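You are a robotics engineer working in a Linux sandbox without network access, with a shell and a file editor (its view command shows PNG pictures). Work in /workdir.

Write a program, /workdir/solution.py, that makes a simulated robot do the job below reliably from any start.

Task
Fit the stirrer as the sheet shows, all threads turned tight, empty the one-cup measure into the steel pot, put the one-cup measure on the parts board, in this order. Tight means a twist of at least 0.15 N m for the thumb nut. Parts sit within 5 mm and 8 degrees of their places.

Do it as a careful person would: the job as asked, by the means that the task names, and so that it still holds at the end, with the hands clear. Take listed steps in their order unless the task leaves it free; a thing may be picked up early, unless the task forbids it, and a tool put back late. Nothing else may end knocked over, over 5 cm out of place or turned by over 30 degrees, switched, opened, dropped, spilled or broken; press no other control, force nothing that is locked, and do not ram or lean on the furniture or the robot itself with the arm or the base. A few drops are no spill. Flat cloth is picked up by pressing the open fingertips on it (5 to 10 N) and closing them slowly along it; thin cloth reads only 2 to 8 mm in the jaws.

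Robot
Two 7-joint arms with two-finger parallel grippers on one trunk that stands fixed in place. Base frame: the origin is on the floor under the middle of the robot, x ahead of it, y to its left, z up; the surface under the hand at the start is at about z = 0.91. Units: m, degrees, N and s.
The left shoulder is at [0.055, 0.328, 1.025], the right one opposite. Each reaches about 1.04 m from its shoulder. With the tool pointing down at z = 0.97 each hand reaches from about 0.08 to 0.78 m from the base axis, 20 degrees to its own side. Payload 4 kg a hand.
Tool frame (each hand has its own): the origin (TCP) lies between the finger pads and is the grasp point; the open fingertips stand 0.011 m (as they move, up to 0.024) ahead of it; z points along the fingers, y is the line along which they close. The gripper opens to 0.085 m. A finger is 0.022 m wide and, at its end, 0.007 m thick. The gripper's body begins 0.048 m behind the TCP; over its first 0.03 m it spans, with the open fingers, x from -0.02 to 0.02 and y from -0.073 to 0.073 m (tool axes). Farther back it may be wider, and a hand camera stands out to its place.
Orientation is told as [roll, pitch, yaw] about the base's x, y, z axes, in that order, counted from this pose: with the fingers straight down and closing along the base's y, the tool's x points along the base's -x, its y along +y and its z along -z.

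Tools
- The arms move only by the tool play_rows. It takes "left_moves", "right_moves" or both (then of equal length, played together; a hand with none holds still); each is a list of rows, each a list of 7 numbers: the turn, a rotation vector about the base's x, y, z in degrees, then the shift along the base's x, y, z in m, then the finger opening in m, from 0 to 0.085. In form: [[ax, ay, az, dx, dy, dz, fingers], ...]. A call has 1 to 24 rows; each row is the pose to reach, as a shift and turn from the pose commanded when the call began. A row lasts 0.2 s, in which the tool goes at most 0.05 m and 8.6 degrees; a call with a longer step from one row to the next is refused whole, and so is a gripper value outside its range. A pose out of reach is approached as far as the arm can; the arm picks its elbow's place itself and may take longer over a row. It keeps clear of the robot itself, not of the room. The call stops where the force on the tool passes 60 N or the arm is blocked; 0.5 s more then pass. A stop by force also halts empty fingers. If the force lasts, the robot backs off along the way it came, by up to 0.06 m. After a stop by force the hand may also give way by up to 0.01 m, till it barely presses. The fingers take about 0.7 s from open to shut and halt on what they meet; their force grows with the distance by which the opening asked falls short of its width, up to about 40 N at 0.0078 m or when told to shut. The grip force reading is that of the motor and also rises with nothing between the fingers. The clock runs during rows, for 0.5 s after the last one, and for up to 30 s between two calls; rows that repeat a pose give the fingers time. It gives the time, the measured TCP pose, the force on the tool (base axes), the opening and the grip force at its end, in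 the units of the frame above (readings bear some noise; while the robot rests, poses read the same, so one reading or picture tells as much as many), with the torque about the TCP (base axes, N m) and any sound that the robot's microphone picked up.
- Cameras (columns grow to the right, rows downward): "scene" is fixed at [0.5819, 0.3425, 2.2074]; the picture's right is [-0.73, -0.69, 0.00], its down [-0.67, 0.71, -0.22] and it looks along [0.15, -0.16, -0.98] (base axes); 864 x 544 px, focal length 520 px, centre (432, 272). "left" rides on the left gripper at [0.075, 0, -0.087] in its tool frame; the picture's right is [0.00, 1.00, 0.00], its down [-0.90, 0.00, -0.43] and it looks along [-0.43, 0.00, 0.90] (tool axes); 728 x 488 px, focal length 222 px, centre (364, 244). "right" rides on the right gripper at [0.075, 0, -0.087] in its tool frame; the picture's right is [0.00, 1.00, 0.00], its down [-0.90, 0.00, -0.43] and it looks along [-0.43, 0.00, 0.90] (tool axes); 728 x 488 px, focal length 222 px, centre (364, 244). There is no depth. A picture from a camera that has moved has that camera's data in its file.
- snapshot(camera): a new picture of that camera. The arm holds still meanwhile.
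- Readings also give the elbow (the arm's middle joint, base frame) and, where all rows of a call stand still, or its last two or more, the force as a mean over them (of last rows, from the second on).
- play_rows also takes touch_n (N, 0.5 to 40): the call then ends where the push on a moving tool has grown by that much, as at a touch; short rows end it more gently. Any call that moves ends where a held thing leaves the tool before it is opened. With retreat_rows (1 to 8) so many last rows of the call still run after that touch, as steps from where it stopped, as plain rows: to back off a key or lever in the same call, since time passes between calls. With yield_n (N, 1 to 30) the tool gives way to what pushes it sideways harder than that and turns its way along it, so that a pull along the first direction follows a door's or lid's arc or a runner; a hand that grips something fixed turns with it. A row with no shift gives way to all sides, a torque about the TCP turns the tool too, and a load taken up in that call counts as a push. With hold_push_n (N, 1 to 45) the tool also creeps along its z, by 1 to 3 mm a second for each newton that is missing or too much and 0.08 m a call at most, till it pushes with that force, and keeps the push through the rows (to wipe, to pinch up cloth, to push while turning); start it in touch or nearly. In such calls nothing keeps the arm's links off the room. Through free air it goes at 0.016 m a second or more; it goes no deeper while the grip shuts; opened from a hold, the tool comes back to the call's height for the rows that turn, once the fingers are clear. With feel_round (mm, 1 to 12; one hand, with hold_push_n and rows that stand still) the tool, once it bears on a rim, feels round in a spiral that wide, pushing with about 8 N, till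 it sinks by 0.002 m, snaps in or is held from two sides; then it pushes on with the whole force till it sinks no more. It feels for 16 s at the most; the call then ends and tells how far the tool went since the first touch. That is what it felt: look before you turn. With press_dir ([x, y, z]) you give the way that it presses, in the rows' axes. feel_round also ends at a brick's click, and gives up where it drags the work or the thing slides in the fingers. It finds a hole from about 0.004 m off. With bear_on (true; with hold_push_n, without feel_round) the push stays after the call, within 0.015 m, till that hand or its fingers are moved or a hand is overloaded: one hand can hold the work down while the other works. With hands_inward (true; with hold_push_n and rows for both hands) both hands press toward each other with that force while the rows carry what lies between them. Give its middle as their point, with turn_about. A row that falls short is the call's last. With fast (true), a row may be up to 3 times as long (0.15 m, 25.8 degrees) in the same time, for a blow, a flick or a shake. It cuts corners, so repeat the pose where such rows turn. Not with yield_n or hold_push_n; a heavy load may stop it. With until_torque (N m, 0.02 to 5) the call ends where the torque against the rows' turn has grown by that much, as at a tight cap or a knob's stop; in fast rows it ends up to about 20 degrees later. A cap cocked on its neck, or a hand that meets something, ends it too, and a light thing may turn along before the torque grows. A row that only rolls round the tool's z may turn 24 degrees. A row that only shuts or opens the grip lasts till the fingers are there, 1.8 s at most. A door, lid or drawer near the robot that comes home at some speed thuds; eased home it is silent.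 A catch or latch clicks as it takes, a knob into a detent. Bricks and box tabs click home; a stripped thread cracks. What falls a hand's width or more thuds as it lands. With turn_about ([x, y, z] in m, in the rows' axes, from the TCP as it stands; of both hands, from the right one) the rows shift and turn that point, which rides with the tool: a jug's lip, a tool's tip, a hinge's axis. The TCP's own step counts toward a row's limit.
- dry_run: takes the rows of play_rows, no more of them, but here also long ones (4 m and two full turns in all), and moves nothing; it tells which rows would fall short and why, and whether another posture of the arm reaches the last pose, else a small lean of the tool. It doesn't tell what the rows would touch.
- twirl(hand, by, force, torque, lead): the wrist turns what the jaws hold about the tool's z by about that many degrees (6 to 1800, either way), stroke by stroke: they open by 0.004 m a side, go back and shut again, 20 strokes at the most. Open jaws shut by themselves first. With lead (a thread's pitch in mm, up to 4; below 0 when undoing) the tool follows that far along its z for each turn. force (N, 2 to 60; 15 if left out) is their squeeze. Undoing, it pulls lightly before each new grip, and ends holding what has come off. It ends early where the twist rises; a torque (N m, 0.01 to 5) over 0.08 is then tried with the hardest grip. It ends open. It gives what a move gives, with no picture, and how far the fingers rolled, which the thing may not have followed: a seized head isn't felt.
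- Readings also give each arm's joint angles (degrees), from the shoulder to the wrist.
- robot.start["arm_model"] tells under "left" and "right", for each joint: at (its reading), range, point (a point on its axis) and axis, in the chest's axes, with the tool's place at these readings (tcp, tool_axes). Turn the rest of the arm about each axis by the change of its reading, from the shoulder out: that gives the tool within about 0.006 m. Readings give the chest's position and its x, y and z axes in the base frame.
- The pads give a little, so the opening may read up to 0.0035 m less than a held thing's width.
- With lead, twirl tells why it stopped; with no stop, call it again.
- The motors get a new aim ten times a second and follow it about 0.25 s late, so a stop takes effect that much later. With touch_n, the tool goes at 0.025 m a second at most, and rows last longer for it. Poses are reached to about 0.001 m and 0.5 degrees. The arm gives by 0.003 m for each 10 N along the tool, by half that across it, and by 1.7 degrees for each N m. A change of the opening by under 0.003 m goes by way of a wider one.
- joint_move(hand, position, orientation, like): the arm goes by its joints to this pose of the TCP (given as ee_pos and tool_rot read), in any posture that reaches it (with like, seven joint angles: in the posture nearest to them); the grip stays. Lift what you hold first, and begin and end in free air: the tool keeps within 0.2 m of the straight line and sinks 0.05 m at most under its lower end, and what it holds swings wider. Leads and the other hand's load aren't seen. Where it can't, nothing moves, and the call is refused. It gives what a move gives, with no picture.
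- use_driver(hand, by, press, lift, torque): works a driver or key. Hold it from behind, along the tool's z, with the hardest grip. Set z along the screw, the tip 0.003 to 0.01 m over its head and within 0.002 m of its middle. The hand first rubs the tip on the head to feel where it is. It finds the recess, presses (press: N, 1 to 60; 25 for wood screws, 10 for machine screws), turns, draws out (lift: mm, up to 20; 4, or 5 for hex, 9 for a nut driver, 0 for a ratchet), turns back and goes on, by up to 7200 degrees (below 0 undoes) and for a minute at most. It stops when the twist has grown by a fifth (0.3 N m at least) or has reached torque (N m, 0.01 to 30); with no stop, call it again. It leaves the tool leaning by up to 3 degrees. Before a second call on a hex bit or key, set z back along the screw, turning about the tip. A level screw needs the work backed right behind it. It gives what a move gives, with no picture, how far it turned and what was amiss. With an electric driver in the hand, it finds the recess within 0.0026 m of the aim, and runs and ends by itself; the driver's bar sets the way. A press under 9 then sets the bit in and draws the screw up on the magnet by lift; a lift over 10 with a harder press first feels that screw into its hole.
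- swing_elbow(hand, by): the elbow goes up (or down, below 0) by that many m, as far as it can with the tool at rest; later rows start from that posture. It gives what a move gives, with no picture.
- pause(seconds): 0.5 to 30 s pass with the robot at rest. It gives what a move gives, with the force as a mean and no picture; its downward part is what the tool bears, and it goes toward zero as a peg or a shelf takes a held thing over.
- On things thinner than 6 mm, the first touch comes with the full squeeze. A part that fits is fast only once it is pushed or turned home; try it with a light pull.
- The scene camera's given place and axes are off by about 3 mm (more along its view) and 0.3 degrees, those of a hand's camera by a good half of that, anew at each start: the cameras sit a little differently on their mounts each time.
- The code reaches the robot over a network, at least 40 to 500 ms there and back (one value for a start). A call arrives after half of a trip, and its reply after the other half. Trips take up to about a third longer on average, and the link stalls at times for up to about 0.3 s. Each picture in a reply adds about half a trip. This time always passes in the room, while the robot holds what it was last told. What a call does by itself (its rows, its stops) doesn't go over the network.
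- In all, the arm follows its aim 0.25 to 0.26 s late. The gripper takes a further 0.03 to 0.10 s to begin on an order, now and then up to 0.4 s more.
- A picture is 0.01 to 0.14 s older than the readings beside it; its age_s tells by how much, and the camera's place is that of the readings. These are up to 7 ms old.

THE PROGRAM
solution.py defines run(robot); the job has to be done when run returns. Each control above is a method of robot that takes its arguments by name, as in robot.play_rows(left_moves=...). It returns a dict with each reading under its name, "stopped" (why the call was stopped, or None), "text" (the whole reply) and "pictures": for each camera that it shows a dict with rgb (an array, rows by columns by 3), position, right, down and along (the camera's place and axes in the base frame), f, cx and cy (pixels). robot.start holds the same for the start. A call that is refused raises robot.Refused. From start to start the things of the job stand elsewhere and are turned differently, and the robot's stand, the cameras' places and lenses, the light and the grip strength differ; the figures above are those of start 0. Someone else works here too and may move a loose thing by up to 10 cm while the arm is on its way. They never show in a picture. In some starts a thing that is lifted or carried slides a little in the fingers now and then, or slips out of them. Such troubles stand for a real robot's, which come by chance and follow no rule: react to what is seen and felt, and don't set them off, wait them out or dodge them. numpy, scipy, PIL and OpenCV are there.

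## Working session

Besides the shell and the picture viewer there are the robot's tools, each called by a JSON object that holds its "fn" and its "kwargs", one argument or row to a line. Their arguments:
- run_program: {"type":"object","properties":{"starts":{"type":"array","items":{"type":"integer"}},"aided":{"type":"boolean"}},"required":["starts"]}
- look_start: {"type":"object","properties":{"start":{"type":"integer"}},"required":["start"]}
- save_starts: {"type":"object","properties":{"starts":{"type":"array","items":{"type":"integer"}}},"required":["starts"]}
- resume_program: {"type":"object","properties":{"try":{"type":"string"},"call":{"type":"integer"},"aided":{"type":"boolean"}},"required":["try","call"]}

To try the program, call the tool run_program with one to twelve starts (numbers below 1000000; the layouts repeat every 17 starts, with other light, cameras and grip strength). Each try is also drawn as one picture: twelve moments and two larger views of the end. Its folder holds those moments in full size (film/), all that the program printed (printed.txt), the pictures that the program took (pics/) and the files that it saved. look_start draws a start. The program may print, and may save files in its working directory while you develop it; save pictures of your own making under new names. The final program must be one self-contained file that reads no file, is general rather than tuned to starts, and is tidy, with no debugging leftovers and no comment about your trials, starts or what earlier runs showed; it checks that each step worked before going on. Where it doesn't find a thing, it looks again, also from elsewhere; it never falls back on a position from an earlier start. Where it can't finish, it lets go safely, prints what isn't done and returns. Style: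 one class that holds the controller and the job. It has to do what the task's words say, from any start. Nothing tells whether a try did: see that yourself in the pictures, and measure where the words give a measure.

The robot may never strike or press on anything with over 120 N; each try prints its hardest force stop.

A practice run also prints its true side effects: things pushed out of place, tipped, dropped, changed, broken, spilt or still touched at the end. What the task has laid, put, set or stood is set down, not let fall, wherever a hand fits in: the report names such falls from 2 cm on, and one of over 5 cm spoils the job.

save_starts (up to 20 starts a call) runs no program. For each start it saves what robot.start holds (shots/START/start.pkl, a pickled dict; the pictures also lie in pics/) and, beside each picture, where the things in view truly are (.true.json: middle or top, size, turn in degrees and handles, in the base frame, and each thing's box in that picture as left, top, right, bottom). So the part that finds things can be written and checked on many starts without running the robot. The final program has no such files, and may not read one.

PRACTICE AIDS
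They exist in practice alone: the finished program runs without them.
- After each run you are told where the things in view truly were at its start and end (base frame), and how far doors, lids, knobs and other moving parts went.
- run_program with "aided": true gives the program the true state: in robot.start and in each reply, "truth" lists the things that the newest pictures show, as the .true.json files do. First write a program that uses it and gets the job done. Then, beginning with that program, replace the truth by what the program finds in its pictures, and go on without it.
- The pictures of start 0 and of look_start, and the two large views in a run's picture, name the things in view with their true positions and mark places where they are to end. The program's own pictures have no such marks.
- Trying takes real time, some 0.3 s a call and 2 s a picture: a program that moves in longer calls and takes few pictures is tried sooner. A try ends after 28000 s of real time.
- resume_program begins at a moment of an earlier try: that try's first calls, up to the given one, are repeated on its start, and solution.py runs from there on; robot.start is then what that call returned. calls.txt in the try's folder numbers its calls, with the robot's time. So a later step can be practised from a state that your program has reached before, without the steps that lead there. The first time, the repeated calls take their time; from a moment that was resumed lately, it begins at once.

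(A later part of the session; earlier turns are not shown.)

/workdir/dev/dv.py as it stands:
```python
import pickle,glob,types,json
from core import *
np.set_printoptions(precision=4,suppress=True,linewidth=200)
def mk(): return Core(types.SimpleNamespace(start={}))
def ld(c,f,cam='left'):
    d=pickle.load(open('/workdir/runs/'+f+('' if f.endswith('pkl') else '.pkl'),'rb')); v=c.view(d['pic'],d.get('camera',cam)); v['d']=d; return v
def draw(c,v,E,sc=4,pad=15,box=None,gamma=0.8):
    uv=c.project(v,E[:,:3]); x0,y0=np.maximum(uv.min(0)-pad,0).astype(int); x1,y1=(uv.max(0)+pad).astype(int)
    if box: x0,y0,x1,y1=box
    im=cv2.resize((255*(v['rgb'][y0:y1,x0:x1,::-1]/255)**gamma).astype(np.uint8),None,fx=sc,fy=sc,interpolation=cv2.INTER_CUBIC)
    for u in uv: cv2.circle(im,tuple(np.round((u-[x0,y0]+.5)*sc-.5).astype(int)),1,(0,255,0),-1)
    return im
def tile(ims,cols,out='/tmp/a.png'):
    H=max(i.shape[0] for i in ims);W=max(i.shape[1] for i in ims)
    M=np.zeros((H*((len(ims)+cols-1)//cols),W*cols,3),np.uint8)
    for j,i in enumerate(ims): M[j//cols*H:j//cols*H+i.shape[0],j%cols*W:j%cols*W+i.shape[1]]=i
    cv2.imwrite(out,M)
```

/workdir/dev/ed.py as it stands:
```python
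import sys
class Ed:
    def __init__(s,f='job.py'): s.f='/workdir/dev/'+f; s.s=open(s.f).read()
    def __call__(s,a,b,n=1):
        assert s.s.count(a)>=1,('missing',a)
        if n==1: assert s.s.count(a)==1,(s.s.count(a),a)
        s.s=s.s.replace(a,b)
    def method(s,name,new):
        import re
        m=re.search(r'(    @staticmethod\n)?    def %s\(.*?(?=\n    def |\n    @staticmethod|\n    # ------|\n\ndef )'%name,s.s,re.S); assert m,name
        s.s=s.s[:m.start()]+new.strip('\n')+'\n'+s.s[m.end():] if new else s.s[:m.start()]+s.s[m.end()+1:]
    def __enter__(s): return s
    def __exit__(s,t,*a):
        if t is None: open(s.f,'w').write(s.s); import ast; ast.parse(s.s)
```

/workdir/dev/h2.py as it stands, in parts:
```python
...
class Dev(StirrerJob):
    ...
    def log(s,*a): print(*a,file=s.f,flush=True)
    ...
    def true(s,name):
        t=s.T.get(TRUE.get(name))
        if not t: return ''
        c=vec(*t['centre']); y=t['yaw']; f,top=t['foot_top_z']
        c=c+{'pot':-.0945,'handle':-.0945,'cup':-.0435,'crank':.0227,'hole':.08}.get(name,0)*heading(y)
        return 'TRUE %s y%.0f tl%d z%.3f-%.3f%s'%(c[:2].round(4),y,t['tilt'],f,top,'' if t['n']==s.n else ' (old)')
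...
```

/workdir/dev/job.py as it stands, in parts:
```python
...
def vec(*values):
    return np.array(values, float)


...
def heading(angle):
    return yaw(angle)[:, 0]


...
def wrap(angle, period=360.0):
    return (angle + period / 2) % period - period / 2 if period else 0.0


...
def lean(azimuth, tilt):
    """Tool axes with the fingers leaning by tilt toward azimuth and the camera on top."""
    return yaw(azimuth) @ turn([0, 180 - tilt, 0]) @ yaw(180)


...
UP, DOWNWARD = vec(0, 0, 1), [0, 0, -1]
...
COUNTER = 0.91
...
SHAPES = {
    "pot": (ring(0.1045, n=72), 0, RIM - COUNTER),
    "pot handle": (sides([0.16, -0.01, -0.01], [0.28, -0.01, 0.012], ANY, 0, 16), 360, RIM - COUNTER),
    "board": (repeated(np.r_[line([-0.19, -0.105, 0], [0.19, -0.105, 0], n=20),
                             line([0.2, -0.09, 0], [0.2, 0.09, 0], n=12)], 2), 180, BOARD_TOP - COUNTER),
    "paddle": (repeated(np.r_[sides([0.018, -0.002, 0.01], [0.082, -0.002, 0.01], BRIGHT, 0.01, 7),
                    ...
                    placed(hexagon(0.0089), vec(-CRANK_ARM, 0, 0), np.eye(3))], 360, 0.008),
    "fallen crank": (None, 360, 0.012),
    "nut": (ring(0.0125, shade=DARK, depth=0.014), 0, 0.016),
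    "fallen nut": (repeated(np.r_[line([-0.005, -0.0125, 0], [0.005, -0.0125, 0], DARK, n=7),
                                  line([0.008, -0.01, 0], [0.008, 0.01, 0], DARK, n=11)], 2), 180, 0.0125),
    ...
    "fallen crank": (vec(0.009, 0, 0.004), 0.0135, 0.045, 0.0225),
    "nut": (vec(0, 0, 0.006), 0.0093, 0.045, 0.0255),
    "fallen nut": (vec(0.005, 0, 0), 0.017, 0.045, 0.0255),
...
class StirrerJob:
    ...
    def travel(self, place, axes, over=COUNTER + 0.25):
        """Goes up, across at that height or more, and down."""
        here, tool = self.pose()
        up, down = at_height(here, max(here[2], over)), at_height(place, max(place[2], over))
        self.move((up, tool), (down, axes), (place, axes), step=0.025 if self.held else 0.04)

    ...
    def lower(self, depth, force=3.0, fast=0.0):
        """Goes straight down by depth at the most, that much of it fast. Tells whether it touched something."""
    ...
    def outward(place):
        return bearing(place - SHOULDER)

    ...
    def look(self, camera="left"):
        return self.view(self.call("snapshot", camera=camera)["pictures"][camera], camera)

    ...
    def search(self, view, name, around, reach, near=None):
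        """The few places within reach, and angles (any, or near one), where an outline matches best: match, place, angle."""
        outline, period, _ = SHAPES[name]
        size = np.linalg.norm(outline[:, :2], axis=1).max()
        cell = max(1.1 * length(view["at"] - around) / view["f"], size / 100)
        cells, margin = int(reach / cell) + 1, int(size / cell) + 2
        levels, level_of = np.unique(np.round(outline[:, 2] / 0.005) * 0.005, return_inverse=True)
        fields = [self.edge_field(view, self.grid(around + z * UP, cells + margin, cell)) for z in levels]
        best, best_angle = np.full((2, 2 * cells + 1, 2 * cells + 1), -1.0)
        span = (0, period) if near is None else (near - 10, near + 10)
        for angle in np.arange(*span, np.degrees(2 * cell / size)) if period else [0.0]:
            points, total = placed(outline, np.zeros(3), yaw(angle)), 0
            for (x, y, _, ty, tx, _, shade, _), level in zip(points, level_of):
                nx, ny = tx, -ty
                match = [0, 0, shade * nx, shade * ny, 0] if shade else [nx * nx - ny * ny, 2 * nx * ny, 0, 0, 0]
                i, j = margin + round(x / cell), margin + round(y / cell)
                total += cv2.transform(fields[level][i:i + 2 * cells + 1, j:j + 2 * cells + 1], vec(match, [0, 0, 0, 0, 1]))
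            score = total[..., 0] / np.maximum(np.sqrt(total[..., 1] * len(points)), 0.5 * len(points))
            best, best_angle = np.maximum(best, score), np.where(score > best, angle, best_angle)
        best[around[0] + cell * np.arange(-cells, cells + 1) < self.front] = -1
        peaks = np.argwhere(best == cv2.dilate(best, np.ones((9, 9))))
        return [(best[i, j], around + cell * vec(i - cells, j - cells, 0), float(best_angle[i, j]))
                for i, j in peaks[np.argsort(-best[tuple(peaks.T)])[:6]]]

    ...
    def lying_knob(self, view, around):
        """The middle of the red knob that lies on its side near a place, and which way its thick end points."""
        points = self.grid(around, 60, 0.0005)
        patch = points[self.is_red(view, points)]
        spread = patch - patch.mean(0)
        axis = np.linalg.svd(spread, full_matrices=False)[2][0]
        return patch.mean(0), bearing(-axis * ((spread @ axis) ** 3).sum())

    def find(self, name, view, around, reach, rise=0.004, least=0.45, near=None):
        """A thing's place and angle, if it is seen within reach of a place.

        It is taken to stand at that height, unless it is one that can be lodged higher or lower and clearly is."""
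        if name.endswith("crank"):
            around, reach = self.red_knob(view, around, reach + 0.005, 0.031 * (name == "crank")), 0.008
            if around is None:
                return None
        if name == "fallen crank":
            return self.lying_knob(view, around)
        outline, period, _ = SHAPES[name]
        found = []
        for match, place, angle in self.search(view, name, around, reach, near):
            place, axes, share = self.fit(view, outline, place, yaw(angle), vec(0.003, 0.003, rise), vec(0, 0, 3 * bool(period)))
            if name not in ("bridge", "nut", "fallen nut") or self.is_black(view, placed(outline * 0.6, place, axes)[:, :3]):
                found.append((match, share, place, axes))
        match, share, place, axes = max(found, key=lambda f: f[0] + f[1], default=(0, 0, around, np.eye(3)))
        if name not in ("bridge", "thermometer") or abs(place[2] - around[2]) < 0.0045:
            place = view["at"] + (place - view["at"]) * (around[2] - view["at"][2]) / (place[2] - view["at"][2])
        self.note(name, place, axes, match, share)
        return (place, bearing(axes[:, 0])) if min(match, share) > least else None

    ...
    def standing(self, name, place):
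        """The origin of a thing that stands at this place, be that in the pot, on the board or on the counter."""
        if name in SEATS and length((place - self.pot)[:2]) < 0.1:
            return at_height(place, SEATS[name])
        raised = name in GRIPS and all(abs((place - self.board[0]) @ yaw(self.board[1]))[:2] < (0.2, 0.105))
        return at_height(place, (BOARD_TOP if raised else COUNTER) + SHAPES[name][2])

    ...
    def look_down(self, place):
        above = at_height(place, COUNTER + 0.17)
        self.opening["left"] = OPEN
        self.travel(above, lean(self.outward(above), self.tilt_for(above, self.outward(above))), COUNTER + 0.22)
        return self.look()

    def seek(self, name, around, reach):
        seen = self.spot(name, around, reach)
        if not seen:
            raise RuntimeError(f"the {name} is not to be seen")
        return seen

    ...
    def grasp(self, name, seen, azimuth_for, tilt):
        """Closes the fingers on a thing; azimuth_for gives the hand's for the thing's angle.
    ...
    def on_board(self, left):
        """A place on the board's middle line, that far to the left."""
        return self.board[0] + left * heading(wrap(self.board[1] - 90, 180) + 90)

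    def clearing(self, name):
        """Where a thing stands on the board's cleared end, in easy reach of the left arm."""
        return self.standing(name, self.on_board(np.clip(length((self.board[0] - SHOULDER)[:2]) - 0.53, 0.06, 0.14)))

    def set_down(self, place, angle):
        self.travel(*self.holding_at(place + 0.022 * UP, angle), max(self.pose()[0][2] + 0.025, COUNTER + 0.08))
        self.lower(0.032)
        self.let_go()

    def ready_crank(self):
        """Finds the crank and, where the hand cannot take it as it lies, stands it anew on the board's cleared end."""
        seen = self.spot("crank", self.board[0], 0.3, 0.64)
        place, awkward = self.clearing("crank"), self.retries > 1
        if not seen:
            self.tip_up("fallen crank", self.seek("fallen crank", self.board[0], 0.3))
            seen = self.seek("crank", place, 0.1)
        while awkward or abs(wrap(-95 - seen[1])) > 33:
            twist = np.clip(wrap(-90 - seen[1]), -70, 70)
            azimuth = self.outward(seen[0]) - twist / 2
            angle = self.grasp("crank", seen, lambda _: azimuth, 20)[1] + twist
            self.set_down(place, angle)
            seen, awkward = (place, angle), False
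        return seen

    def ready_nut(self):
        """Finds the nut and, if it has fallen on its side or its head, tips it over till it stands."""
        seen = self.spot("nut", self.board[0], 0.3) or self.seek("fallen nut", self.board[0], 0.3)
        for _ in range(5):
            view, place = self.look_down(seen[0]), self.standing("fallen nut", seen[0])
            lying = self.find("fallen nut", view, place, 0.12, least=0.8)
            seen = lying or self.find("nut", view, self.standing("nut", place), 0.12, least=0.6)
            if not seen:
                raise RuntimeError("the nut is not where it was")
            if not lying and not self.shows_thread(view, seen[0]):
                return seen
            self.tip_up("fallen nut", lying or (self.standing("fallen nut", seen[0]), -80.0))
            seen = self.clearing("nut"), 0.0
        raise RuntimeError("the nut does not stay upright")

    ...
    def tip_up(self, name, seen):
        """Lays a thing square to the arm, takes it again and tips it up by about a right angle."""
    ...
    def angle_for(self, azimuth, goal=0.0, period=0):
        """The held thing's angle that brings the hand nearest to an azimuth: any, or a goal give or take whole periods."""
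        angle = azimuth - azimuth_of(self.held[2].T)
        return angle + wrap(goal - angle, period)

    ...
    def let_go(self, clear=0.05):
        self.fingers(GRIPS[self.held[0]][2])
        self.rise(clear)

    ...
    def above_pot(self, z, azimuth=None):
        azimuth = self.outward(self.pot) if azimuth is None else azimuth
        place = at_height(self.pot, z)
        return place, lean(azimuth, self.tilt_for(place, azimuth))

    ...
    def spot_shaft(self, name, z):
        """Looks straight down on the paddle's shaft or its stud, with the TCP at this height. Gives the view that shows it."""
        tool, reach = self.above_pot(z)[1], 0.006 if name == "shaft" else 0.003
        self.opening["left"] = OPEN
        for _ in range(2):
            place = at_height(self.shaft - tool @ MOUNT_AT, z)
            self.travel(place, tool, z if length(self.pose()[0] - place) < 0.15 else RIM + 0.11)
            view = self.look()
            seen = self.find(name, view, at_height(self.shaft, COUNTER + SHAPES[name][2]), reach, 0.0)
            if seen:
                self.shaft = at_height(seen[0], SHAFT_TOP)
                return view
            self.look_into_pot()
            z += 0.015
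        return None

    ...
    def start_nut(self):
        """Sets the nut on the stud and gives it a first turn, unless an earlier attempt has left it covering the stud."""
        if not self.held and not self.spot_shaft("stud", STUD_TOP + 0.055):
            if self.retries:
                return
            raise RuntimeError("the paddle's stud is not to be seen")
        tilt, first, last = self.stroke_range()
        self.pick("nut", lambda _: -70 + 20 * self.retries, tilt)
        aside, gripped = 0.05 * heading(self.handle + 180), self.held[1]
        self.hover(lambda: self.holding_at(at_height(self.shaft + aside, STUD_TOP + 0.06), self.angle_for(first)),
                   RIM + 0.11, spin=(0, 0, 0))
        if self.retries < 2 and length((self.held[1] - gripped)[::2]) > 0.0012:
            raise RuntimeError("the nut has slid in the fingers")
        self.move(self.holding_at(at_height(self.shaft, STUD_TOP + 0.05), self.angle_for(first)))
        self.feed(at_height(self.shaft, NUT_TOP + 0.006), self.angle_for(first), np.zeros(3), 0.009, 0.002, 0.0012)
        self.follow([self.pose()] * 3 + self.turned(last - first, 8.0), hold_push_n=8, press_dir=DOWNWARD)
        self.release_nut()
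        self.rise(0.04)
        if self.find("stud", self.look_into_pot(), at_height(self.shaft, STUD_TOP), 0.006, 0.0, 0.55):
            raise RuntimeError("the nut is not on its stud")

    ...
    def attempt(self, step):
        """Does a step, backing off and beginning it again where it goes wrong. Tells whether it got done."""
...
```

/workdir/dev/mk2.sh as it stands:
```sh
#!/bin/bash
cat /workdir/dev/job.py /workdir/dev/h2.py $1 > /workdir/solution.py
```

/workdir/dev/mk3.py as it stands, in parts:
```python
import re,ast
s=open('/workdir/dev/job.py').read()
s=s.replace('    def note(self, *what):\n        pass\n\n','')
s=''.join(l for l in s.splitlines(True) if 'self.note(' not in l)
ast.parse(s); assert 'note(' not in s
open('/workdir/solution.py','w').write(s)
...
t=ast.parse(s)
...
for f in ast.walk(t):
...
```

```bash
cd /workdir/dev; python - <<'E'
from ed import *
with Ed() as rep:
    rep('''    "fallen crank": (None, 360, 0.012),
''','''    "fallen crank": (None, 360, 0.012),
    "wedged crank": (None, 360, 0.012),
''')
    rep('''    "nut": (vec(0, 0, 0.006), 0.0093''','''    "wedged crank": (vec(-0.004, 0, 0.004), 0.0125, 0.055, 0.037),
    "nut": (vec(0, 0, 0.006), 0.0093''')
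    rep('''        if name == "fallen crank":
            return self.lying_knob(view, around)
        outline, period, _ = SHAPES[name]
''','''        outline, period, _ = SHAPES[name]
        if outline is None:
            return self.lying_knob(view, around)
''')
    rep('''            self.tip_up("fallen crank", self.seek("fallen crank", self.board[0], 0.3))
            seen = self.seek("crank", place, 0.1)
''','''            seen = self.seek("fallen crank", self.board[0], 0.3)
            self.tip_up("fallen crank", self.free_crank(seen) if awkward else seen)
            seen, awkward = self.seek("crank", place, 0.1), False
''')
    rep('''    def ready_nut(self):''','''    def free_crank(self, seen):
        """Takes the fallen crank by its knob's ends, for want of room beside it, and lays it on the board's cleared end."""
        place, out = self.clearing("wedged crank"), self.outward(seen[0])
        _, angle = self.grasp("wedged crank", seen, lambda angle: out + wrap(angle + 90 - out, 180), 0)
        self.set_down(place, angle)
        return place, angle

    def ready_nut(self):''')
    rep('''        tool, reach = self.above_pot(z)[1], 0.006 if name == "shaft" else 0.003
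''','''        tool, (reach, least) = self.above_pot(z)[1], (0.006, 0.45) if name == "shaft" else (0.003, 0.7)
''')
    rep('COUNTER + SHAPES[name][2]), reach, 0.0)','COUNTER + SHAPES[name][2]), reach, 0.0, least)')
    rep('STUD_TOP), 0.006, 0.0, 0.55):','STUD_TOP), 0.006, 0.0, 0.7):')
E
cat > x9.py <<'E'

def run(robot):
    s=Dev(robot)
    for n in ('prepare','fit_paddle','fit_bridge','fit_crank'):
        if not s.attempt(getattr(s,n)): return
    s.look(); s.log('== END',s.true('crank')); print('OK')
E
./mk2.sh x9.py
```

```text
(no output)
```

{"fn": "run_program", "kwargs": {
  "starts": [264],
  "aided": true
}}

```text
start 264: the program ran to its end; ended at 221 s after 115 calls; force stops 0; side effects: stir crank on the floor; picture: runs/056_start264/film.png
truly, at the start (base frame, m): stirring paddle middle [0.465, 0.077, 0.992], turned -42.0 degrees; stirrer bridge middle [0.545, -0.116, 0.934], turned -87.0 degrees; crank arm middle [0.421, -0.064, 0.94], turned -79.0 degrees; milk thermometer middle [0.451, -0.216, 0.98], turned -87.0 degrees; thumb nut middle [0.441, -0.145, 0.926], turned -87.0 degrees; one-cup measure middle [0.481, 0.32, 0.936], turned -128.0 degrees; steel pot middle [0.761, 0.166, 1.0], turned -64.0 degrees; parts board top [0.472, -0.048, 0.918], turned -87.0 degrees; kitchen scale tare button middle [0.624, 0.48, 0.929], slid to -0.0 (shut 0.0, open 0.002); parts board middle [0.472, -0.048, 0.939], turned -87.0 degrees; glass measuring jug middle [0.707, -0.223, 0.968], turned -78.0 degrees; top left drawer unit drawer middle [0.572, 0.322, 0.779], slid to 0.0 (shut 0.0, open 0.475); black pot trivet middle [0.72, 0.25, 0.919], turned -90.0 degrees; short wooden spoon middle [0.71, 0.412, 0.918], turned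 0.0 degrees; kitchen scale middle [0.71, 0.535, 0.919], turned -90.0 degrees
truly, at the end (base frame, m): stirring paddle middle [0.717, 0.254, 1.007], turned -63.0 degrees; stirrer bridge middle [0.717, 0.253, 1.046], turned 27.0 degrees; crank arm middle [0.087, -0.609, 0.012], turned 51.0 degrees; milk thermometer middle [0.451, -0.216, 0.98], turned -87.0 degrees; thumb nut middle [0.441, -0.145, 0.926], turned -87.0 degrees; one-cup measure middle [0.481, 0.32, 0.936], turned -128.0 degrees; steel pot middle [0.761, 0.166, 1.0], turned -64.0 degrees; parts board top [0.472, -0.048, 0.918], turned -87.0 degrees; orange bottle cap middle [0.743, -0.627, 1.085], turned 178.0 degrees; parts board middle [0.472, -0.048, 0.939], turned -87.0 degrees; lid middle [0.703, -0.885, 1.141], turned -152.0 degrees; small milk bottle middle [0.743, -0.627, 1.0], turned 178.0 degrees; orange bottle cap middle [0.79, -0.566, 1.085], turned -128.0 degrees; cream carton middle [0.703, -0.885, 1.026], turned -152.0 degrees; small milk bottle middle [0.79, -0.566, 1.0], turned -128.0 degrees; milk bottle cap middle [0.799, -0.098, 1.158], turned -90.0 degrees
truly, parts that move: kitchen scale tare button slides from 0 (shut) to 2 (open) mm: -0 at the start, -0 to -0 on the way, -0 at the end; top left drawer unit drawer slides from 0 (shut) to 475 (open) mm: 0 at the start, 0 to 0 on the way, 0 at the end; dial turns from 0 (shut) to 355 (open) degrees: 0 at the start, 0 to 0 on the way, 0 at the end
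Trouble: the crank left the fingers.
Trouble: the fallen crank is not to be seen.
Trouble: the fallen crank is not to be seen.
Trouble: the fallen crank is not to be seen.
```

```bash
cd /workdir/runs/056_start264; grep -B12 -A3 "left the fingers" log.txt | sed 's/the commanded.*//' | cut -c1-200; ls film; grep -n "def close_on" -A4 /workdir/dev/job.py
```

```text
   > crank [ 0.425  -0.0857  0.926 ] y-79.7 tl0.0 sc0.82 sh1.00 TRUE [ 0.4253 -0.0863] y-79 tl0 z0.918-0.962
 #57 move<travel<grasp<pick  t129 [ 0.4197 -0.0873  1.0725] az10.3 tl39.9 F [0.4, 1.4, 0.8] T -0.05 w 0.0852
 #58 PIC left
   > crank [ 0.4242 -0.086   0.926 ] y-79.2 tl0.0 sc0.90 sh1.00 TRUE [ 0.4253 -0.0863] y-79 tl0 z0.918-0.962
 #59 move<grasp<pick<fit_crank  t130 [ 0.4193 -0.0868  1.0592] az10.4 tl39.9 F [-0.3, 0.0, -0.7] T 0.01 w 0.0452
 #60 grasp<pick<fit_crank  t134 [ 0.4191 -0.0868  0.961 ] az10.9 tl40.2 F [0.8, -0.6, -0.2] T -0.02 w 0.0452
 #61 PIC left
   > crank [ 0.4244 -0.0861  0.926 ] y-78.6 tl0.0 sc0.63 sh0.96 TRUE [ 0.4253 -0.0863] y-79 tl0 z0.918-0.962
 #62 move<grasp<pick<fit_crank  t136 [ 0.4192 -0.0864  0.9623] az11.0 tl39.9 F [-0.4, 0.5, 0.4] T 0.0 w 0.0452
 #63 fingers<close_on<grasp<pick  t137 [ 0.4192 -0.0864  0.9624] az11.0 tl39.9 F [0.5, -0.4, -0.6] T 0.01 w 0.0225
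 #64 move<rise<pick<fit_crank  t139 [ 0.4201 -0.0872  0.9915] az11.0 tl39.9 F [0.4, 0.5, 0.6] T -0.01 w 0.0225
 #65 move<travel<hover<fit_crank  t143 [0.5649 0.0536 1.1564] az20.4 tl40.0 F [0.5, 0.4, 0.3] T -0.07 w 0.0 heard: thud, thud, thud, thud stopped in row 20 the held thing left the tool; 
!! fit_crank RuntimeError('the crank left the fingers')
   truth:
 #66 fingers<back_off  t144 [0.5639 0.0516 1.1563] az20.2 tl39.9 F [1.2, 0.0, -0.1] T -0.02 w 0.0362
 #67 move<rise<back_off  t146 [0.5634 0.0507 1.1972] az20.1 tl39.9 F [0.5, 0.5, 0.1] T 0.02 w 0.0362
00_0s.png
01_16s.png
02_37s.png
03_50s.png
04_63s.png
05_88s.png
06_108s.png
07_135s.png
08_154s.png
09_175s.png
10_207s.png
11_221s.png
527:    def close_on(self, name):
528-        if abs(self.fingers(0.0) - GRIPS[name][3]) > 0.003:
529-            raise RuntimeError(f"the fingers did not close properly on the {name}")
530-
531-    def grasp(self, name, seen, azimuth_for, tilt):
```

```bash
cd /workdir/runs; for d in 034_start118 053_start225 049_start241 049_start246; do echo "== $d"; grep -B6 "crank left the fingers" $d/log.txt | grep "> crank" | tail -1 | grep -o "TRUE.*"; grep -A25 "crank left the fingers" $d/log.txt | grep "> .*crank" | head -1| grep -o "TRUE.*"; done;  for d in 034_start117 036_start123 054_start232 048_start236 049_start249; do echo "== $d"; grep -B6 "bridge left the fingers" $d/log.txt | grep "> bridge" | tail -1 | grep -o "TRUE.*"; grep -A25 "bridge left the fingers" $d/log.txt | grep "> bridge" | head -1| grep -o "TRUE.*"; done; d=054_start232; grep -B7 "cup left the fingers" $d/log.txt | grep "> cup" | tail -1 | grep -o "TRUE.*"; grep -A25 "cup left the fingers" $d/log.txt | grep "> cup" | head -1| grep -o "TRUE.*"; sed -n 55,68p 047_start241/calls.txt >/dev/null; grep -n "crank" 047_start241/printed.txt
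```

```text
== 034_start118
TRUE [ 0.5062 -0.1175] y-82 tl0 z0.918-0.962
TRUE [ 0.5326 -0.1157] y-91 tl87 z0.915-0.946
== 053_start225
TRUE [ 0.3733 -0.1503] y-79 tl0 z0.918-0.962
TRUE [ 0.3596 -0.1517] y-91 tl0 z0.918-0.962
== 049_start241
TRUE [ 0.4689 -0.1854] y-80 tl0 z0.918-0.962
TRUE [ 0.4662 -0.1825] y-82 tl0 z0.918-0.962
== 049_start246
TRUE [ 0.4066 -0.2704] y-81 tl0 z0.918-0.962
TRUE [ 0.4376 -0.2656] y-86 tl87 z0.915-0.946
== 034_start117
TRUE [ 0.638 -0.228] y-88 tl0 z0.924-0.944
TRUE [ 0.64  -0.231] y-88 tl0 z0.924-0.944
== 036_start123
TRUE [ 0.494 -0.179] y-87 tl0 z0.924-0.944
TRUE [ 0.493 -0.179] y-86 tl0 z0.924-0.944
== 054_start232
TRUE [ 0.6   -0.034] y-88 tl0 z0.924-0.944
TRUE [ 0.599 -0.034] y-89 tl0 z0.924-0.944
== 048_start236
TRUE [ 0.638 -0.228] y-88 tl0 z0.924-0.944
TRUE [ 0.638 -0.229] y-88 tl0 z0.924-0.944
== 049_start249
TRUE [ 0.6   -0.034] y-88 tl0 z0.924-0.944
TRUE [ 0.599 -0.037] y-89 tl0 z0.924-0.944
TRUE [0.5403 0.3967] y112 tl0 z0.910-0.962
TRUE [0.515 0.457] y113 tl0 z0.910-0.962
2:Trouble: the crank does not go into its place.
3:Trouble: the crank left the fingers.
4:Trouble: the fallen crank is not where it was.
5:Trouble: the fallen crank is not where it was.
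6:Not done: put the crank on; start the thumb nut; run the nut down; set the crank square on the shaft; tighten the nut; centre the stirrer; put the thermometer in; empty the measure into the pot; put the measure on the parts board.
```

```bash
cd /workdir/dev; cat > x9.py <<'E'

def run(robot):
    s=Dev(robot)
    try:
        for n in ('prepare','fit_paddle','fit_bridge'):
            if not s.attempt(getattr(s,n)): return
        s.log('== LAY')
        seen=s.ready_crank()
        place=s.standing('crank',s.on_board(-0.02))
        A=-100 if s.pot[1]>0.225 else 20 if s.pot[1]<0.175 else -40
        s.grasp('crank',seen,lambda a:a+(70 if A>-60 and A<0 else 0 if A<0 else 60),20); s.set_down(place,A+(90 if A<-60 else -90))
        s.grasp('crank',(place,A+(90 if A<-60 else -90)),lambda a:A,60)
        s.travel(place+0.06*UP,lean(A,-10),COUNTER+0.08)
        s.lower(0.06); s.let_go()
        knob,ang=s.seek('fallen crank',s.board[0],0.3); knob,ang=s.find('fallen crank',s.look_down(knob),knob,0.05)
        s.log('== LAID',s.true('crank'),knob,ang)
        c=vec(*s.T['crank arm']['centre']); side=-np.sign((c-knob)@heading(ang+90))
        s.grasp('nut',s.seek('nut',s.board[0],0.3),lambda a:-60,0)
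        s.set_down(s.standing('nut',knob+0.009*heading(ang)+side*0.027*heading(ang+90)),s.angle_for(-45+wrap(ang+90+45,180)))
        s.look(); s.log('== NUT',s.true('nut'))
        s.attempt(s.fit_crank)
        s.look(); s.log('== END',s.true('crank')); print('END')
    except (RuntimeError,KeyError) as e: print('FAILED',repr(e))
E
./mk2.sh x9.py
```

```text
(no output)
```

{"fn": "run_program", "kwargs": {
  "starts": [256,257,259],
  "aided": true
}}

```text
start 256: the program ran to its end; ended at 360 s after 176 calls; force stops 0; side effects: none; picture: runs/057_start256/film.png
truly, at the start (base frame, m): stirring paddle middle [0.522, 0.064, 0.992], turned -45.0 degrees; stirrer bridge middle [0.593, -0.133, 0.934], turned -90.0 degrees; crank arm middle [0.471, -0.075, 0.94], turned -82.0 degrees; milk thermometer middle [0.495, -0.228, 0.98], turned -90.0 degrees; thumb nut middle [0.488, -0.157, 0.926], turned -90.0 degrees; one-cup measure middle [0.497, 0.315, 0.936], turned -14.0 degrees; steel pot middle [0.811, 0.166, 1.0], turned -64.0 degrees; parts board top [0.523, -0.061, 0.918], turned -90.0 degrees; parts board middle [0.523, -0.061, 0.939], turned -90.0 degrees; kitchen scale tare button middle [0.674, 0.48, 0.929], slid to -0.0 (shut 0.0, open 0.002); top left drawer unit drawer middle [0.622, 0.322, 0.779], slid to 0.0 (shut 0.0, open 0.475); glass measuring jug middle [0.757, -0.223, 0.968], turned -78.0 degrees
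truly, at the end (base frame, m): stirring paddle middle [0.769, 0.249, 1.007], turned -62.0 degrees; stirrer bridge middle [0.768, 0.249, 1.046], turned 28.0 degrees; crank arm middle [0.504, -0.064, 0.93], turned -11.0 degrees; milk thermometer middle [0.495, -0.228, 0.98], turned -90.0 degrees; thumb nut middle [0.554, -0.085, 0.926], turned -38.0 degrees; one-cup measure middle [0.497, 0.315, 0.936], turned -14.0 degrees; steel pot middle [0.811, 0.166, 1.0], turned -64.0 degrees; parts board top [0.523, -0.061, 0.918], turned -90.0 degrees; parts board middle [0.523, -0.061, 0.939], turned -90.0 degrees; glass measuring jug middle [0.757, -0.223, 0.968], turned -78.0 degrees; glass milk bottle middle [0.849, -0.098, 1.036], turned -90.0 degrees; short whisk middle [0.87, 0.028, 0.937], turned 2.0 degrees; milk bottle cap middle [0.849, -0.098, 1.158], turned -90.0 degrees; orange bottle cap middle [0.793, -0.627, 1.085], turned 178.0 degrees; small milk bottle middle [0.793, -0.627, 1.0], turned 178.0 degrees; orange bottle cap middle [0.84, -0.566, 1.085], turned -128.0 degrees
truly, parts that move: kitchen scale tare button slides from 0 (shut) to 2 (open) mm: -0 at the start, -0 to -0 on the way, -0 at the end; top left drawer unit drawer slides from 0 (shut) to 475 (open) mm: 0 at the start, 0 to 0 on the way, 0 at the end; dial turns from 0 (shut) to 355 (open) degrees: 0 at the start, 0 to 0 on the way, 0 at the end
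Trouble: something is in the way to the fallen crank.
Trouble: something is in the way to the fallen crank.
Trouble: the fingers did not close properly on the wedged crank.
Trouble: the fingers did not close properly on the wedged crank.
END

start 257: the program ran to its end; ended at 362 s after 168 calls; force stops 0; side effects: none; picture: runs/057_start257/film.png
truly, at the start (base frame, m): stirring paddle middle [0.563, -0.041, 0.992], turned -46.0 degrees; stirrer bridge middle [0.628, -0.239, 0.934], turned -91.0 degrees; crank arm middle [0.508, -0.178, 0.94], turned -83.0 degrees; milk thermometer middle [0.528, -0.332, 0.98], turned -91.0 degrees; thumb nut middle [0.523, -0.26, 0.926], turned -91.0 degrees; one-cup measure middle [0.565, 0.212, 0.936], turned 77.0 degrees; steel pot middle [0.861, 0.066, 1.0], turned -64.0 degrees; parts board top [0.56, -0.166, 0.918], turned -91.0 degrees; parts board middle [0.56, -0.166, 0.939], turned -91.0 degrees; kitchen scale tare button middle [0.724, 0.38, 0.929], slid to -0.0 (shut 0.0, open 0.002); cooker oven dial middle [0.44, 0.63, 0.833], turned to 0.0 degrees (shut 0.0, open 260.0)
truly, at the end (base frame, m): stirrer bridge middle [0.82, 0.15, 1.046], turned 26.0 degrees; crank arm middle [0.551, -0.163, 0.93], turned -75.0 degrees; milk thermometer middle [0.528, -0.332, 0.98], turned -91.0 degrees; thumb nut middle [0.575, -0.21, 0.926], turned -109.0 degrees; one-cup measure middle [0.565, 0.212, 0.936], turned 77.0 degrees; steel pot middle [0.861, 0.066, 1.0], turned -64.0 degrees; parts board top [0.56, -0.166, 0.918], turned -91.0 degrees; parts board middle [0.56, -0.166, 0.939], turned -91.0 degrees; glass measuring jug middle [0.807, -0.323, 0.968], turned -78.0 degrees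; glass milk bottle middle [0.899, -0.198, 1.036], turned -90.0 degrees; short whisk middle [0.92, -0.072, 0.937], turned 2.0 degrees; milk bottle cap middle [0.899, -0.198, 1.158], turned -90.0 degrees; black pot trivet middle [0.82, 0.15, 0.919], turned -90.0 degrees; orange bottle cap middle [0.843, -0.727, 1.085], turned 178.0 degrees
truly, parts that move: kitchen scale tare button slides from 0 (shut) to 2 (open) mm: -0 at the start, -0 to -0 on the way, -0 at the end; cooker oven dial turns from 0 (shut) to 260 (open) degrees: 0 at the start, 0 to 0 on the way, 0 at the end; dial turns from 0 (shut) to 355 (open) degrees: 0 at the start, 0 to 0 on the way, 0 at the end; top left drawer unit drawer slides from 0 (shut) to 475 (open) mm: 0 at the start, 0 to 0 on the way, 0 at the end; left base cupboard door turns from 0 (shut) to 108 (open) degrees: 0 at the start, 0 to 0 on the way, 0 at the end
Trouble: something is in the way to the fallen crank.
Trouble: something is in the way to the fallen crank.
Trouble: the fingers did not close properly on the wedged crank.
Trouble: the fingers did not close properly on the wedged crank.
END

start 259: the program ran to its end; ended at 202 s after 82 calls; force stops 0; side effects: none; picture: runs/057_start259/film.png
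truly, at the start (base frame, m): stirring paddle middle [0.412, 0.014, 0.992], turned -42.0 degrees; stirrer bridge middle [0.494, -0.179, 0.934], turned -87.0 degrees; crank arm middle [0.369, -0.128, 0.94], turned -79.0 degrees; milk thermometer middle [0.401, -0.279, 0.98], turned -87.0 degrees; thumb nut middle [0.391, -0.208, 0.926], turned -87.0 degrees; one-cup measure middle [0.396, 0.307, 0.936], turned 159.0 degrees; steel pot middle [0.711, 0.116, 1.0], turned -64.0 degrees; parts board top [0.42, -0.111, 0.918], turned -87.0 degrees; kitchen scale tare button middle [0.574, 0.43, 0.929], slid to -0.0 (shut 0.0, open 0.002); parts board middle [0.42, -0.111, 0.939], turned -87.0 degrees; glass measuring jug middle [0.657, -0.273, 0.968], turned -78.0 degrees; short wooden spoon middle [0.66, 0.362, 0.918], turned 0.0 degrees; kitchen scale middle [0.66, 0.485, 0.919], turned -90.0 degrees; black pot trivet middle [0.67, 0.2, 0.919], turned -90.0 degrees; top left drawer unit drawer middle [0.522, 0.272, 0.779], slid to 0.0 (shut 0.0, open 0.475); milk bottle cap middle [0.749, -0.148, 1.158], turned -90.0 degrees
truly, at the end (base frame, m): stirring paddle middle [0.668, 0.197, 1.007], turned -60.0 degrees; stirrer bridge middle [0.667, 0.197, 1.046], turned 28.0 degrees; crank arm middle [0.421, -0.104, 0.93], turned -133.0 degrees; milk thermometer middle [0.401, -0.279, 0.98], turned -87.0 degrees; thumb nut middle [0.391, -0.208, 0.926], turned -87.0 degrees; one-cup measure middle [0.396, 0.307, 0.936], turned 159.0 degrees; steel pot middle [0.711, 0.117, 1.0], turned -63.0 degrees; parts board top [0.42, -0.111, 0.918], turned -86.0 degrees; parts board middle [0.42, -0.111, 0.939], turned -86.0 degrees; orange bottle cap middle [0.693, -0.677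, 1.085], turned 178.0 degrees; orange bottle cap middle [0.74, -0.616, 1.085], turned -128.0 degrees; small milk bottle middle [0.693, -0.677, 1.0], turned 178.0 degrees; milk bottle cap middle [0.749, -0.148, 1.158], turned -90.0 degrees; small milk bottle middle [0.74, -0.616, 1.0], turned -128.0 degrees; lid middle [0.653, -0.935, 1.141], turned -152.0 degrees; glass measuring jug middle [0.657, -0.273, 0.968], turned -78.0 degrees
truly, parts that move: kitchen scale tare button slides from 0 (shut) to 2 (open) mm: -0 at the start, -0 to -0 on the way, -0 at the end; top left drawer unit drawer slides from 0 (shut) to 475 (open) mm: 0 at the start, 0 to 0 on the way, 0 at the end; dial turns from 0 (shut) to 355 (open) degrees: 0 at the start, 0 to 0 on the way, 0 at the end
FAILED RuntimeError('the left hand did not get where it should (out of reach)')
```

```bash
cd /workdir/runs; for d in 057_start256 057_start257; do grep -m1 -B7 "close properly" $d/log.txt | sed 's/the commanded.*//' | cut -c1-170; done; grep -c "" 057_start259/log.txt; tail -4 057_start259/log.txt | cut -c1-200
```

```text
 #148 move<travel<grasp<free_crank  t315 [ 0.5275 -0.0654  1.0712] az-5.1 tl0.4 F [-0.1, 0.4, 0.3] T 0.0 w 0.0851
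 #149 PIC left
 #150 move<grasp<free_crank<ready_crank  t316 [ 0.5272 -0.0659  1.0606] az-8.4 tl0.2 F [-0.9, -0.1, 0.4] T -0.03 w 0.0551
 #151 grasp<free_crank<ready_crank<pick  t322 [ 0.5288 -0.0677  0.9447] az-8.4 tl0.2 F [-0.3, -0.3, 0.1] T 0.01 w 0.0551
 #152 PIC left
 #153 move<grasp<free_crank<ready_crank  t323 [ 0.5271 -0.0672  0.9472] az-8.4 tl0.2 F [-0.8, -0.7, -0.1] T -0.02 w 0.0551
 #154 fingers<close_on<grasp<free_crank  t324 [ 0.5271 -0.0668  0.9472] az-8.3 tl0.3 F [-0.6, 0.6, -0.2] T -0.01 w 0.0446
!! fit_crank RuntimeError('the fingers did not close properly on the wedged crank')
 #140 move<travel<grasp<free_crank  t312 [ 0.5373 -0.1657  1.0707] az-77.2 tl13.9 F [0.0, -0.1, -0.4] T 0.0 w 0.0852
 #141 PIC left
 #142 move<grasp<free_crank<ready_crank  t313 [ 0.5416 -0.1676  1.0604] az-76.7 tl14.1 F [0.9, -0.4, -0.5] T -0.03 w 0.0553
 #143 grasp<free_crank<ready_crank<pick  t319 [ 0.5563 -0.1809  0.9441] az-76.7 tl14.0 F [0.3, 0.0, 0.0] T 0.0 w 0.0553
 #144 PIC left
 #145 move<grasp<free_crank<ready_crank  t320 [ 0.5555 -0.182   0.9465] az-76.7 tl14.1 F [0.4, -0.2, 0.8] T -0.02 w 0.0553
 #146 fingers<close_on<grasp<free_crank  t322 [ 0.5555 -0.1819  0.9466] az-76.7 tl14.1 F [0.6, 1.0, 0.3] T -0.02 w 0.044
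!! fit_crank RuntimeError('the fingers did not close properly on the wedged crank')
112
 #79 down<lower  t196 [ 0.4192 -0.1321  0.9437] az-40.2 tl10.3 F [-0.2, 0.8, 1.8] T -0.01 w 0.0234 stopped in row 21 TOUCH
 #80 fingers<let_go  t197 [ 0.4188 -0.1313  0.9437] az-40.1 tl10.3 F [0.5, 1.2, 0.3] T 0.02 w 0.0449
 #81 move<rise<let_go  t199 [ 0.419  -0.1322  0.9937] az-40.2 tl10.3 F [-0.1, -0.4, -0.3] T 0.0 w 0.0449
 #82 move<travel<spot<seek  t202 [ 0.3841 -0.0867  1.1352] az-40.1 tl9.1 F [0.1, -0.7, 0.1] T 0.01 w 0.0847 left hand out of reach, approached as far as the arm can: row 6 (row 6: joint 6 at its end (
```

```bash
cd /workdir/dev; python - <<'E'
from ed import *
with Ed() as rep:
    rep('(vec(-0.004, 0, 0.004), 0.0125, 0.055, 0.037)','(vec(-0.004, 0, 0.004), 0.0125, 0.06, 0.044)')
E
sed -i 's/s.move((place+0.1\*UP.*//; s/s.lower(0.06); s.let_go()/s.lower(0.06); s.let_go(); s.move((place+0.1*UP,lean(-30,20)))/' x9.py; ./mk2.sh x9.py
```

```text
(no output)
```

{"fn": "run_program", "kwargs": {
  "starts": [256,257,259],
  "aided": true
}}

```text
start 256: the program ran to its end; ended at 487 s after 237 calls; force stops 0; side effects: none; picture: runs/058_start256/film.png
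truly, at the start (base frame, m): stirring paddle middle [0.522, 0.064, 0.992], turned -45.0 degrees; stirrer bridge middle [0.593, -0.133, 0.934], turned -90.0 degrees; crank arm middle [0.471, -0.075, 0.94], turned -82.0 degrees; milk thermometer middle [0.495, -0.228, 0.98], turned -90.0 degrees; thumb nut middle [0.488, -0.157, 0.926], turned -90.0 degrees; one-cup measure middle [0.497, 0.315, 0.936], turned -14.0 degrees; steel pot middle [0.811, 0.166, 1.0], turned -64.0 degrees; parts board top [0.523, -0.061, 0.918], turned -90.0 degrees; parts board middle [0.523, -0.061, 0.939], turned -90.0 degrees; kitchen scale tare button middle [0.674, 0.48, 0.929], slid to -0.0 (shut 0.0, open 0.002); top left drawer unit drawer middle [0.622, 0.322, 0.779], slid to 0.0 (shut 0.0, open 0.475); glass measuring jug middle [0.757, -0.223, 0.968], turned -78.0 degrees
truly, at the end (base frame, m): stirrer bridge middle [0.77, 0.251, 1.046], turned 28.0 degrees; crank arm middle [0.784, 0.227, 1.08], turned -62.0 degrees; milk thermometer middle [0.492, -0.228, 0.98], turned -90.0 degrees; thumb nut middle [0.553, -0.084, 0.926], turned -37.0 degrees; one-cup measure middle [0.497, 0.315, 0.936], turned -14.0 degrees; steel pot middle [0.811, 0.166, 1.0], turned -64.0 degrees; open sugar bag middle [0.955, 0.12, 0.979], turned -82.0 degrees; short whisk middle [0.87, 0.028, 0.937], turned 2.0 degrees; short wooden spoon middle [0.76, 0.412, 0.918], turned 0.0 degrees; milk bottle cap middle [0.849, -0.098, 1.158], turned -90.0 degrees; glass milk bottle middle [0.849, -0.098, 1.036], turned -90.0 degrees; dial middle [0.945, 0.45, 0.958], turned to 0.0 degrees (shut 0.0, open 355.0); purple dye cap middle [1.102, 0.207, 0.979], turned -80.0 degrees; kitchen timer middle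 [0.945, 0.45, 0.927], turned -90.0 degrees; pink dye cap middle [1.11, 0.254, 0.979], turned -80.0 degrees; blue dye cap middle [1.11, 0.16, 0.979], turned -80.0 degrees
truly, parts that move: kitchen scale tare button slides from 0 (shut) to 2 (open) mm: -0 at the start, -0 to -0 on the way, -0 at the end; top left drawer unit drawer slides from 0 (shut) to 475 (open) mm: 0 at the start, 0 to 0 on the way, 0 at the end; dial turns from 0 (shut) to 355 (open) degrees: 0 at the start, 0 to 0 on the way, 0 at the end
Trouble: something is in the way to the fallen crank.
Trouble: something is in the way to the fallen crank.
END

start 257: the program ran to its end; ended at 462 s after 208 calls; force stops 0; side effects: none; picture: runs/058_start257/film.png
truly, at the start (base frame, m): stirring paddle middle [0.563, -0.041, 0.992], turned -46.0 degrees; stirrer bridge middle [0.628, -0.239, 0.934], turned -91.0 degrees; crank arm middle [0.508, -0.178, 0.94], turned -83.0 degrees; milk thermometer middle [0.528, -0.332, 0.98], turned -91.0 degrees; thumb nut middle [0.523, -0.26, 0.926], turned -91.0 degrees; one-cup measure middle [0.565, 0.212, 0.936], turned 77.0 degrees; steel pot middle [0.861, 0.066, 1.0], turned -64.0 degrees; parts board top [0.56, -0.166, 0.918], turned -91.0 degrees; parts board middle [0.56, -0.166, 0.939], turned -91.0 degrees; kitchen scale tare button middle [0.724, 0.38, 0.929], slid to -0.0 (shut 0.0, open 0.002); cooker oven dial middle [0.44, 0.63, 0.833], turned to 0.0 degrees (shut 0.0, open 260.0)
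truly, at the end (base frame, m): stirrer bridge middle [0.82, 0.15, 1.046], turned 26.0 degrees; crank arm middle [0.832, 0.125, 1.08], turned -64.0 degrees; milk thermometer middle [0.529, -0.33, 0.98], turned -91.0 degrees; thumb nut middle [0.582, -0.206, 0.926], turned -103.0 degrees; one-cup measure middle [0.565, 0.212, 0.936], turned 77.0 degrees; steel pot middle [0.861, 0.066, 1.0], turned -64.0 degrees; parts board top [0.561, -0.164, 0.918], turned -91.0 degrees; open sugar bag middle [1.005, 0.02, 0.979], turned -82.0 degrees; short whisk middle [0.92, -0.072, 0.937], turned 2.0 degrees; short wooden spoon middle [0.81, 0.312, 0.918], turned 0.0 degrees; milk bottle cap middle [0.899, -0.198, 1.158], turned -90.0 degrees; glass milk bottle middle [0.899, -0.198, 1.036], turned -90.0 degrees; dial middle [0.995, 0.35, 0.958], turned to 0.0 degrees (shut 0.0, open 355.0); purple dye cap middle [1.152, 0.107, 0.979], turned -80.0 degrees; kitchen timer middle [0.995, 0.35, 0.927], turned -90.0 degrees; kitchen scale tare button middle [0.724, 0.38, 0.929], slid to -0.0 (shut 0.0, open 0.002)
truly, parts that move: kitchen scale tare button slides from 0 (shut) to 2 (open) mm: -0 at the start, -0 to -0 on the way, -0 at the end; cooker oven dial turns from 0 (shut) to 260 (open) degrees: 0 at the start, 0 to 0 on the way, 0 at the end; dial turns from 0 (shut) to 355 (open) degrees: 0 at the start, 0 to 0 on the way, 0 at the end; top left drawer unit drawer slides from 0 (shut) to 475 (open) mm: 0 at the start, 0 to 0 on the way, 0 at the end; left base cupboard door turns from 0 (shut) to 108 (open) degrees: 0 at the start, 0 to 0 on the way, 0 at the end; second left drawer unit drawer slides from 0 (shut) to 475 (open) mm: 0 at the start, 0 to 0 on the way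, 0 at the end
Trouble: something is in the way to the fallen crank.
Trouble: something is in the way to the fallen crank.
END

start 259: the program ran to its end; ended at 192 s after 86 calls; force stops 0; side effects: none; picture: runs/058_start259/film.png
truly, at the start (base frame, m): stirring paddle middle [0.412, 0.014, 0.992], turned -42.0 degrees; stirrer bridge middle [0.494, -0.179, 0.934], turned -87.0 degrees; crank arm middle [0.369, -0.128, 0.94], turned -79.0 degrees; milk thermometer middle [0.401, -0.279, 0.98], turned -87.0 degrees; thumb nut middle [0.391, -0.208, 0.926], turned -87.0 degrees; one-cup measure middle [0.396, 0.307, 0.936], turned 159.0 degrees; steel pot middle [0.711, 0.116, 1.0], turned -64.0 degrees; parts board top [0.42, -0.111, 0.918], turned -87.0 degrees; kitchen scale tare button middle [0.574, 0.43, 0.929], slid to -0.0 (shut 0.0, open 0.002); parts board middle [0.42, -0.111, 0.939], turned -87.0 degrees; glass measuring jug middle [0.657, -0.273, 0.968], turned -78.0 degrees; short wooden spoon middle [0.66, 0.362, 0.918], turned 0.0 degrees; kitchen scale middle [0.66, 0.485, 0.919], turned -90.0 degrees; black pot trivet middle [0.67, 0.2, 0.919], turned -90.0 degrees; top left drawer unit drawer middle [0.522, 0.272, 0.779], slid to 0.0 (shut 0.0, open 0.475); milk bottle cap middle [0.749, -0.148, 1.158], turned -90.0 degrees
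truly, at the end (base frame, m): stirring paddle middle [0.669, 0.198, 1.007], turned -62.0 degrees; stirrer bridge middle [0.67, 0.199, 1.046], turned 27.0 degrees; crank arm middle [0.426, -0.105, 0.93], turned -134.0 degrees; milk thermometer middle [0.401, -0.279, 0.98], turned -87.0 degrees; thumb nut middle [0.391, -0.208, 0.926], turned -87.0 degrees; one-cup measure middle [0.396, 0.307, 0.936], turned 159.0 degrees; steel pot middle [0.711, 0.116, 1.0], turned -64.0 degrees; parts board top [0.42, -0.111, 0.918], turned -87.0 degrees; parts board middle [0.42, -0.111, 0.939], turned -87.0 degrees; orange bottle cap middle [0.693, -0.677, 1.085], turned 178.0 degrees; glass measuring jug middle [0.657, -0.273, 0.968], turned -78.0 degrees; orange bottle cap middle [0.74, -0.616, 1.085], turned -128.0 degrees; small milk bottle middle [0.693, -0.677, 1.0], turned 178.0 degrees; glass milk bottle middle [0.749, -0.148, 1.036], turned -90.0 degrees; small milk bottle middle [0.74, -0.616, 1.0], turned -128.0 degrees; lid middle [0.653, -0.935, 1.141], turned -152.0 degrees
truly, parts that move: kitchen scale tare button slides from 0 (shut) to 2 (open) mm: -0 at the start, -0 to -0 on the way, -0 at the end; top left drawer unit drawer slides from 0 (shut) to 475 (open) mm: 0 at the start, 0 to 0 on the way, 0 at the end; dial turns from 0 (shut) to 355 (open) degrees: 0 at the start, 0 to 0 on the way, 0 at the end
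FAILED RuntimeError('the nut is not where it was')
```

```bash
cd /workdir/runs; tail -8 058_start259/log.txt | sed 's/the commanded.*//' | cut -c1-200; cd /workdir/dev; python - <<'E'
from d2 import *
from PIL import Image
fs=sorted(glob.glob('/workdir/runs/058_start259/p0*.pkl'))[-2:]
W=Image.new('RGB',(1456,488))
for i,f in enumerate(fs): W.paste(Image.fromarray(np.asarray(pickle.load(open(f,'rb'))['pic']['rgb'])[...,:3].astype(np.uint8)),(728*i,0))
W.save('v.png')
E
```

```text
 #82 PIC left
== LAID TRUE [ 0.4102 -0.1213] y-134 tl87 z0.915-0.946 [ 0.4135 -0.1251  0.93  ] -43.08712204893594
 #83 move<travel<spot<seek  t188 [ 0.3578 -0.1111  1.2204] az-18.0 tl30.1 F [0.4, 0.1, 0.1] T 0.0 w 0.0849
 #84 PIC left
   > nut [ 0.3907 -0.2084  0.934 ] y0.0 tl0.0 sc0.85 sh1.00 TRUE [ 0.391 -0.208] y-87 tl0 z0.918-0.934
 #85 move<travel<grasp  t192 [ 0.3847 -0.1985  1.0665] az-60.2 tl0.4 F [-0.3, 0.7, -0.1] T 0.03 w 0.0849
 #86 PIC left
   > nut [ 0.3939 -0.2142  0.934 ] y0.0 tl0.0 sc0.80 sh0.28 TRUE [ 0.391 -0.208] y-87 tl0 z0.918-0.934
```

View /workdir/dev/v.png

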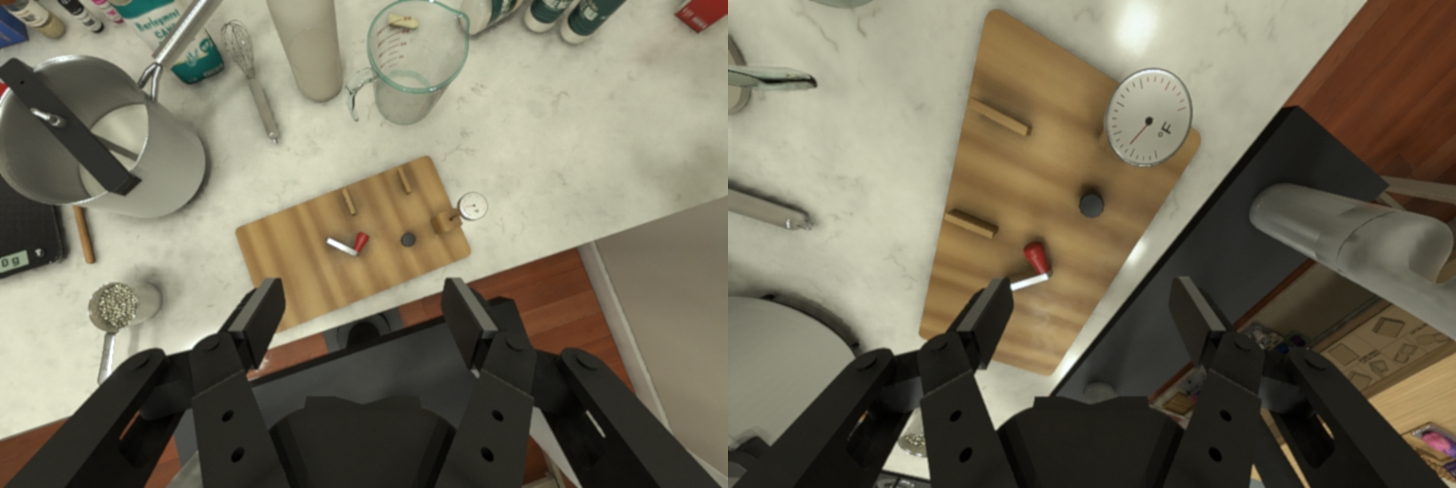

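```bash
cd /workdir/dev; cp job.py job_058.py; python mk3.py
```

```text
1160 lines; longest 129
used once: ['__init__']
```

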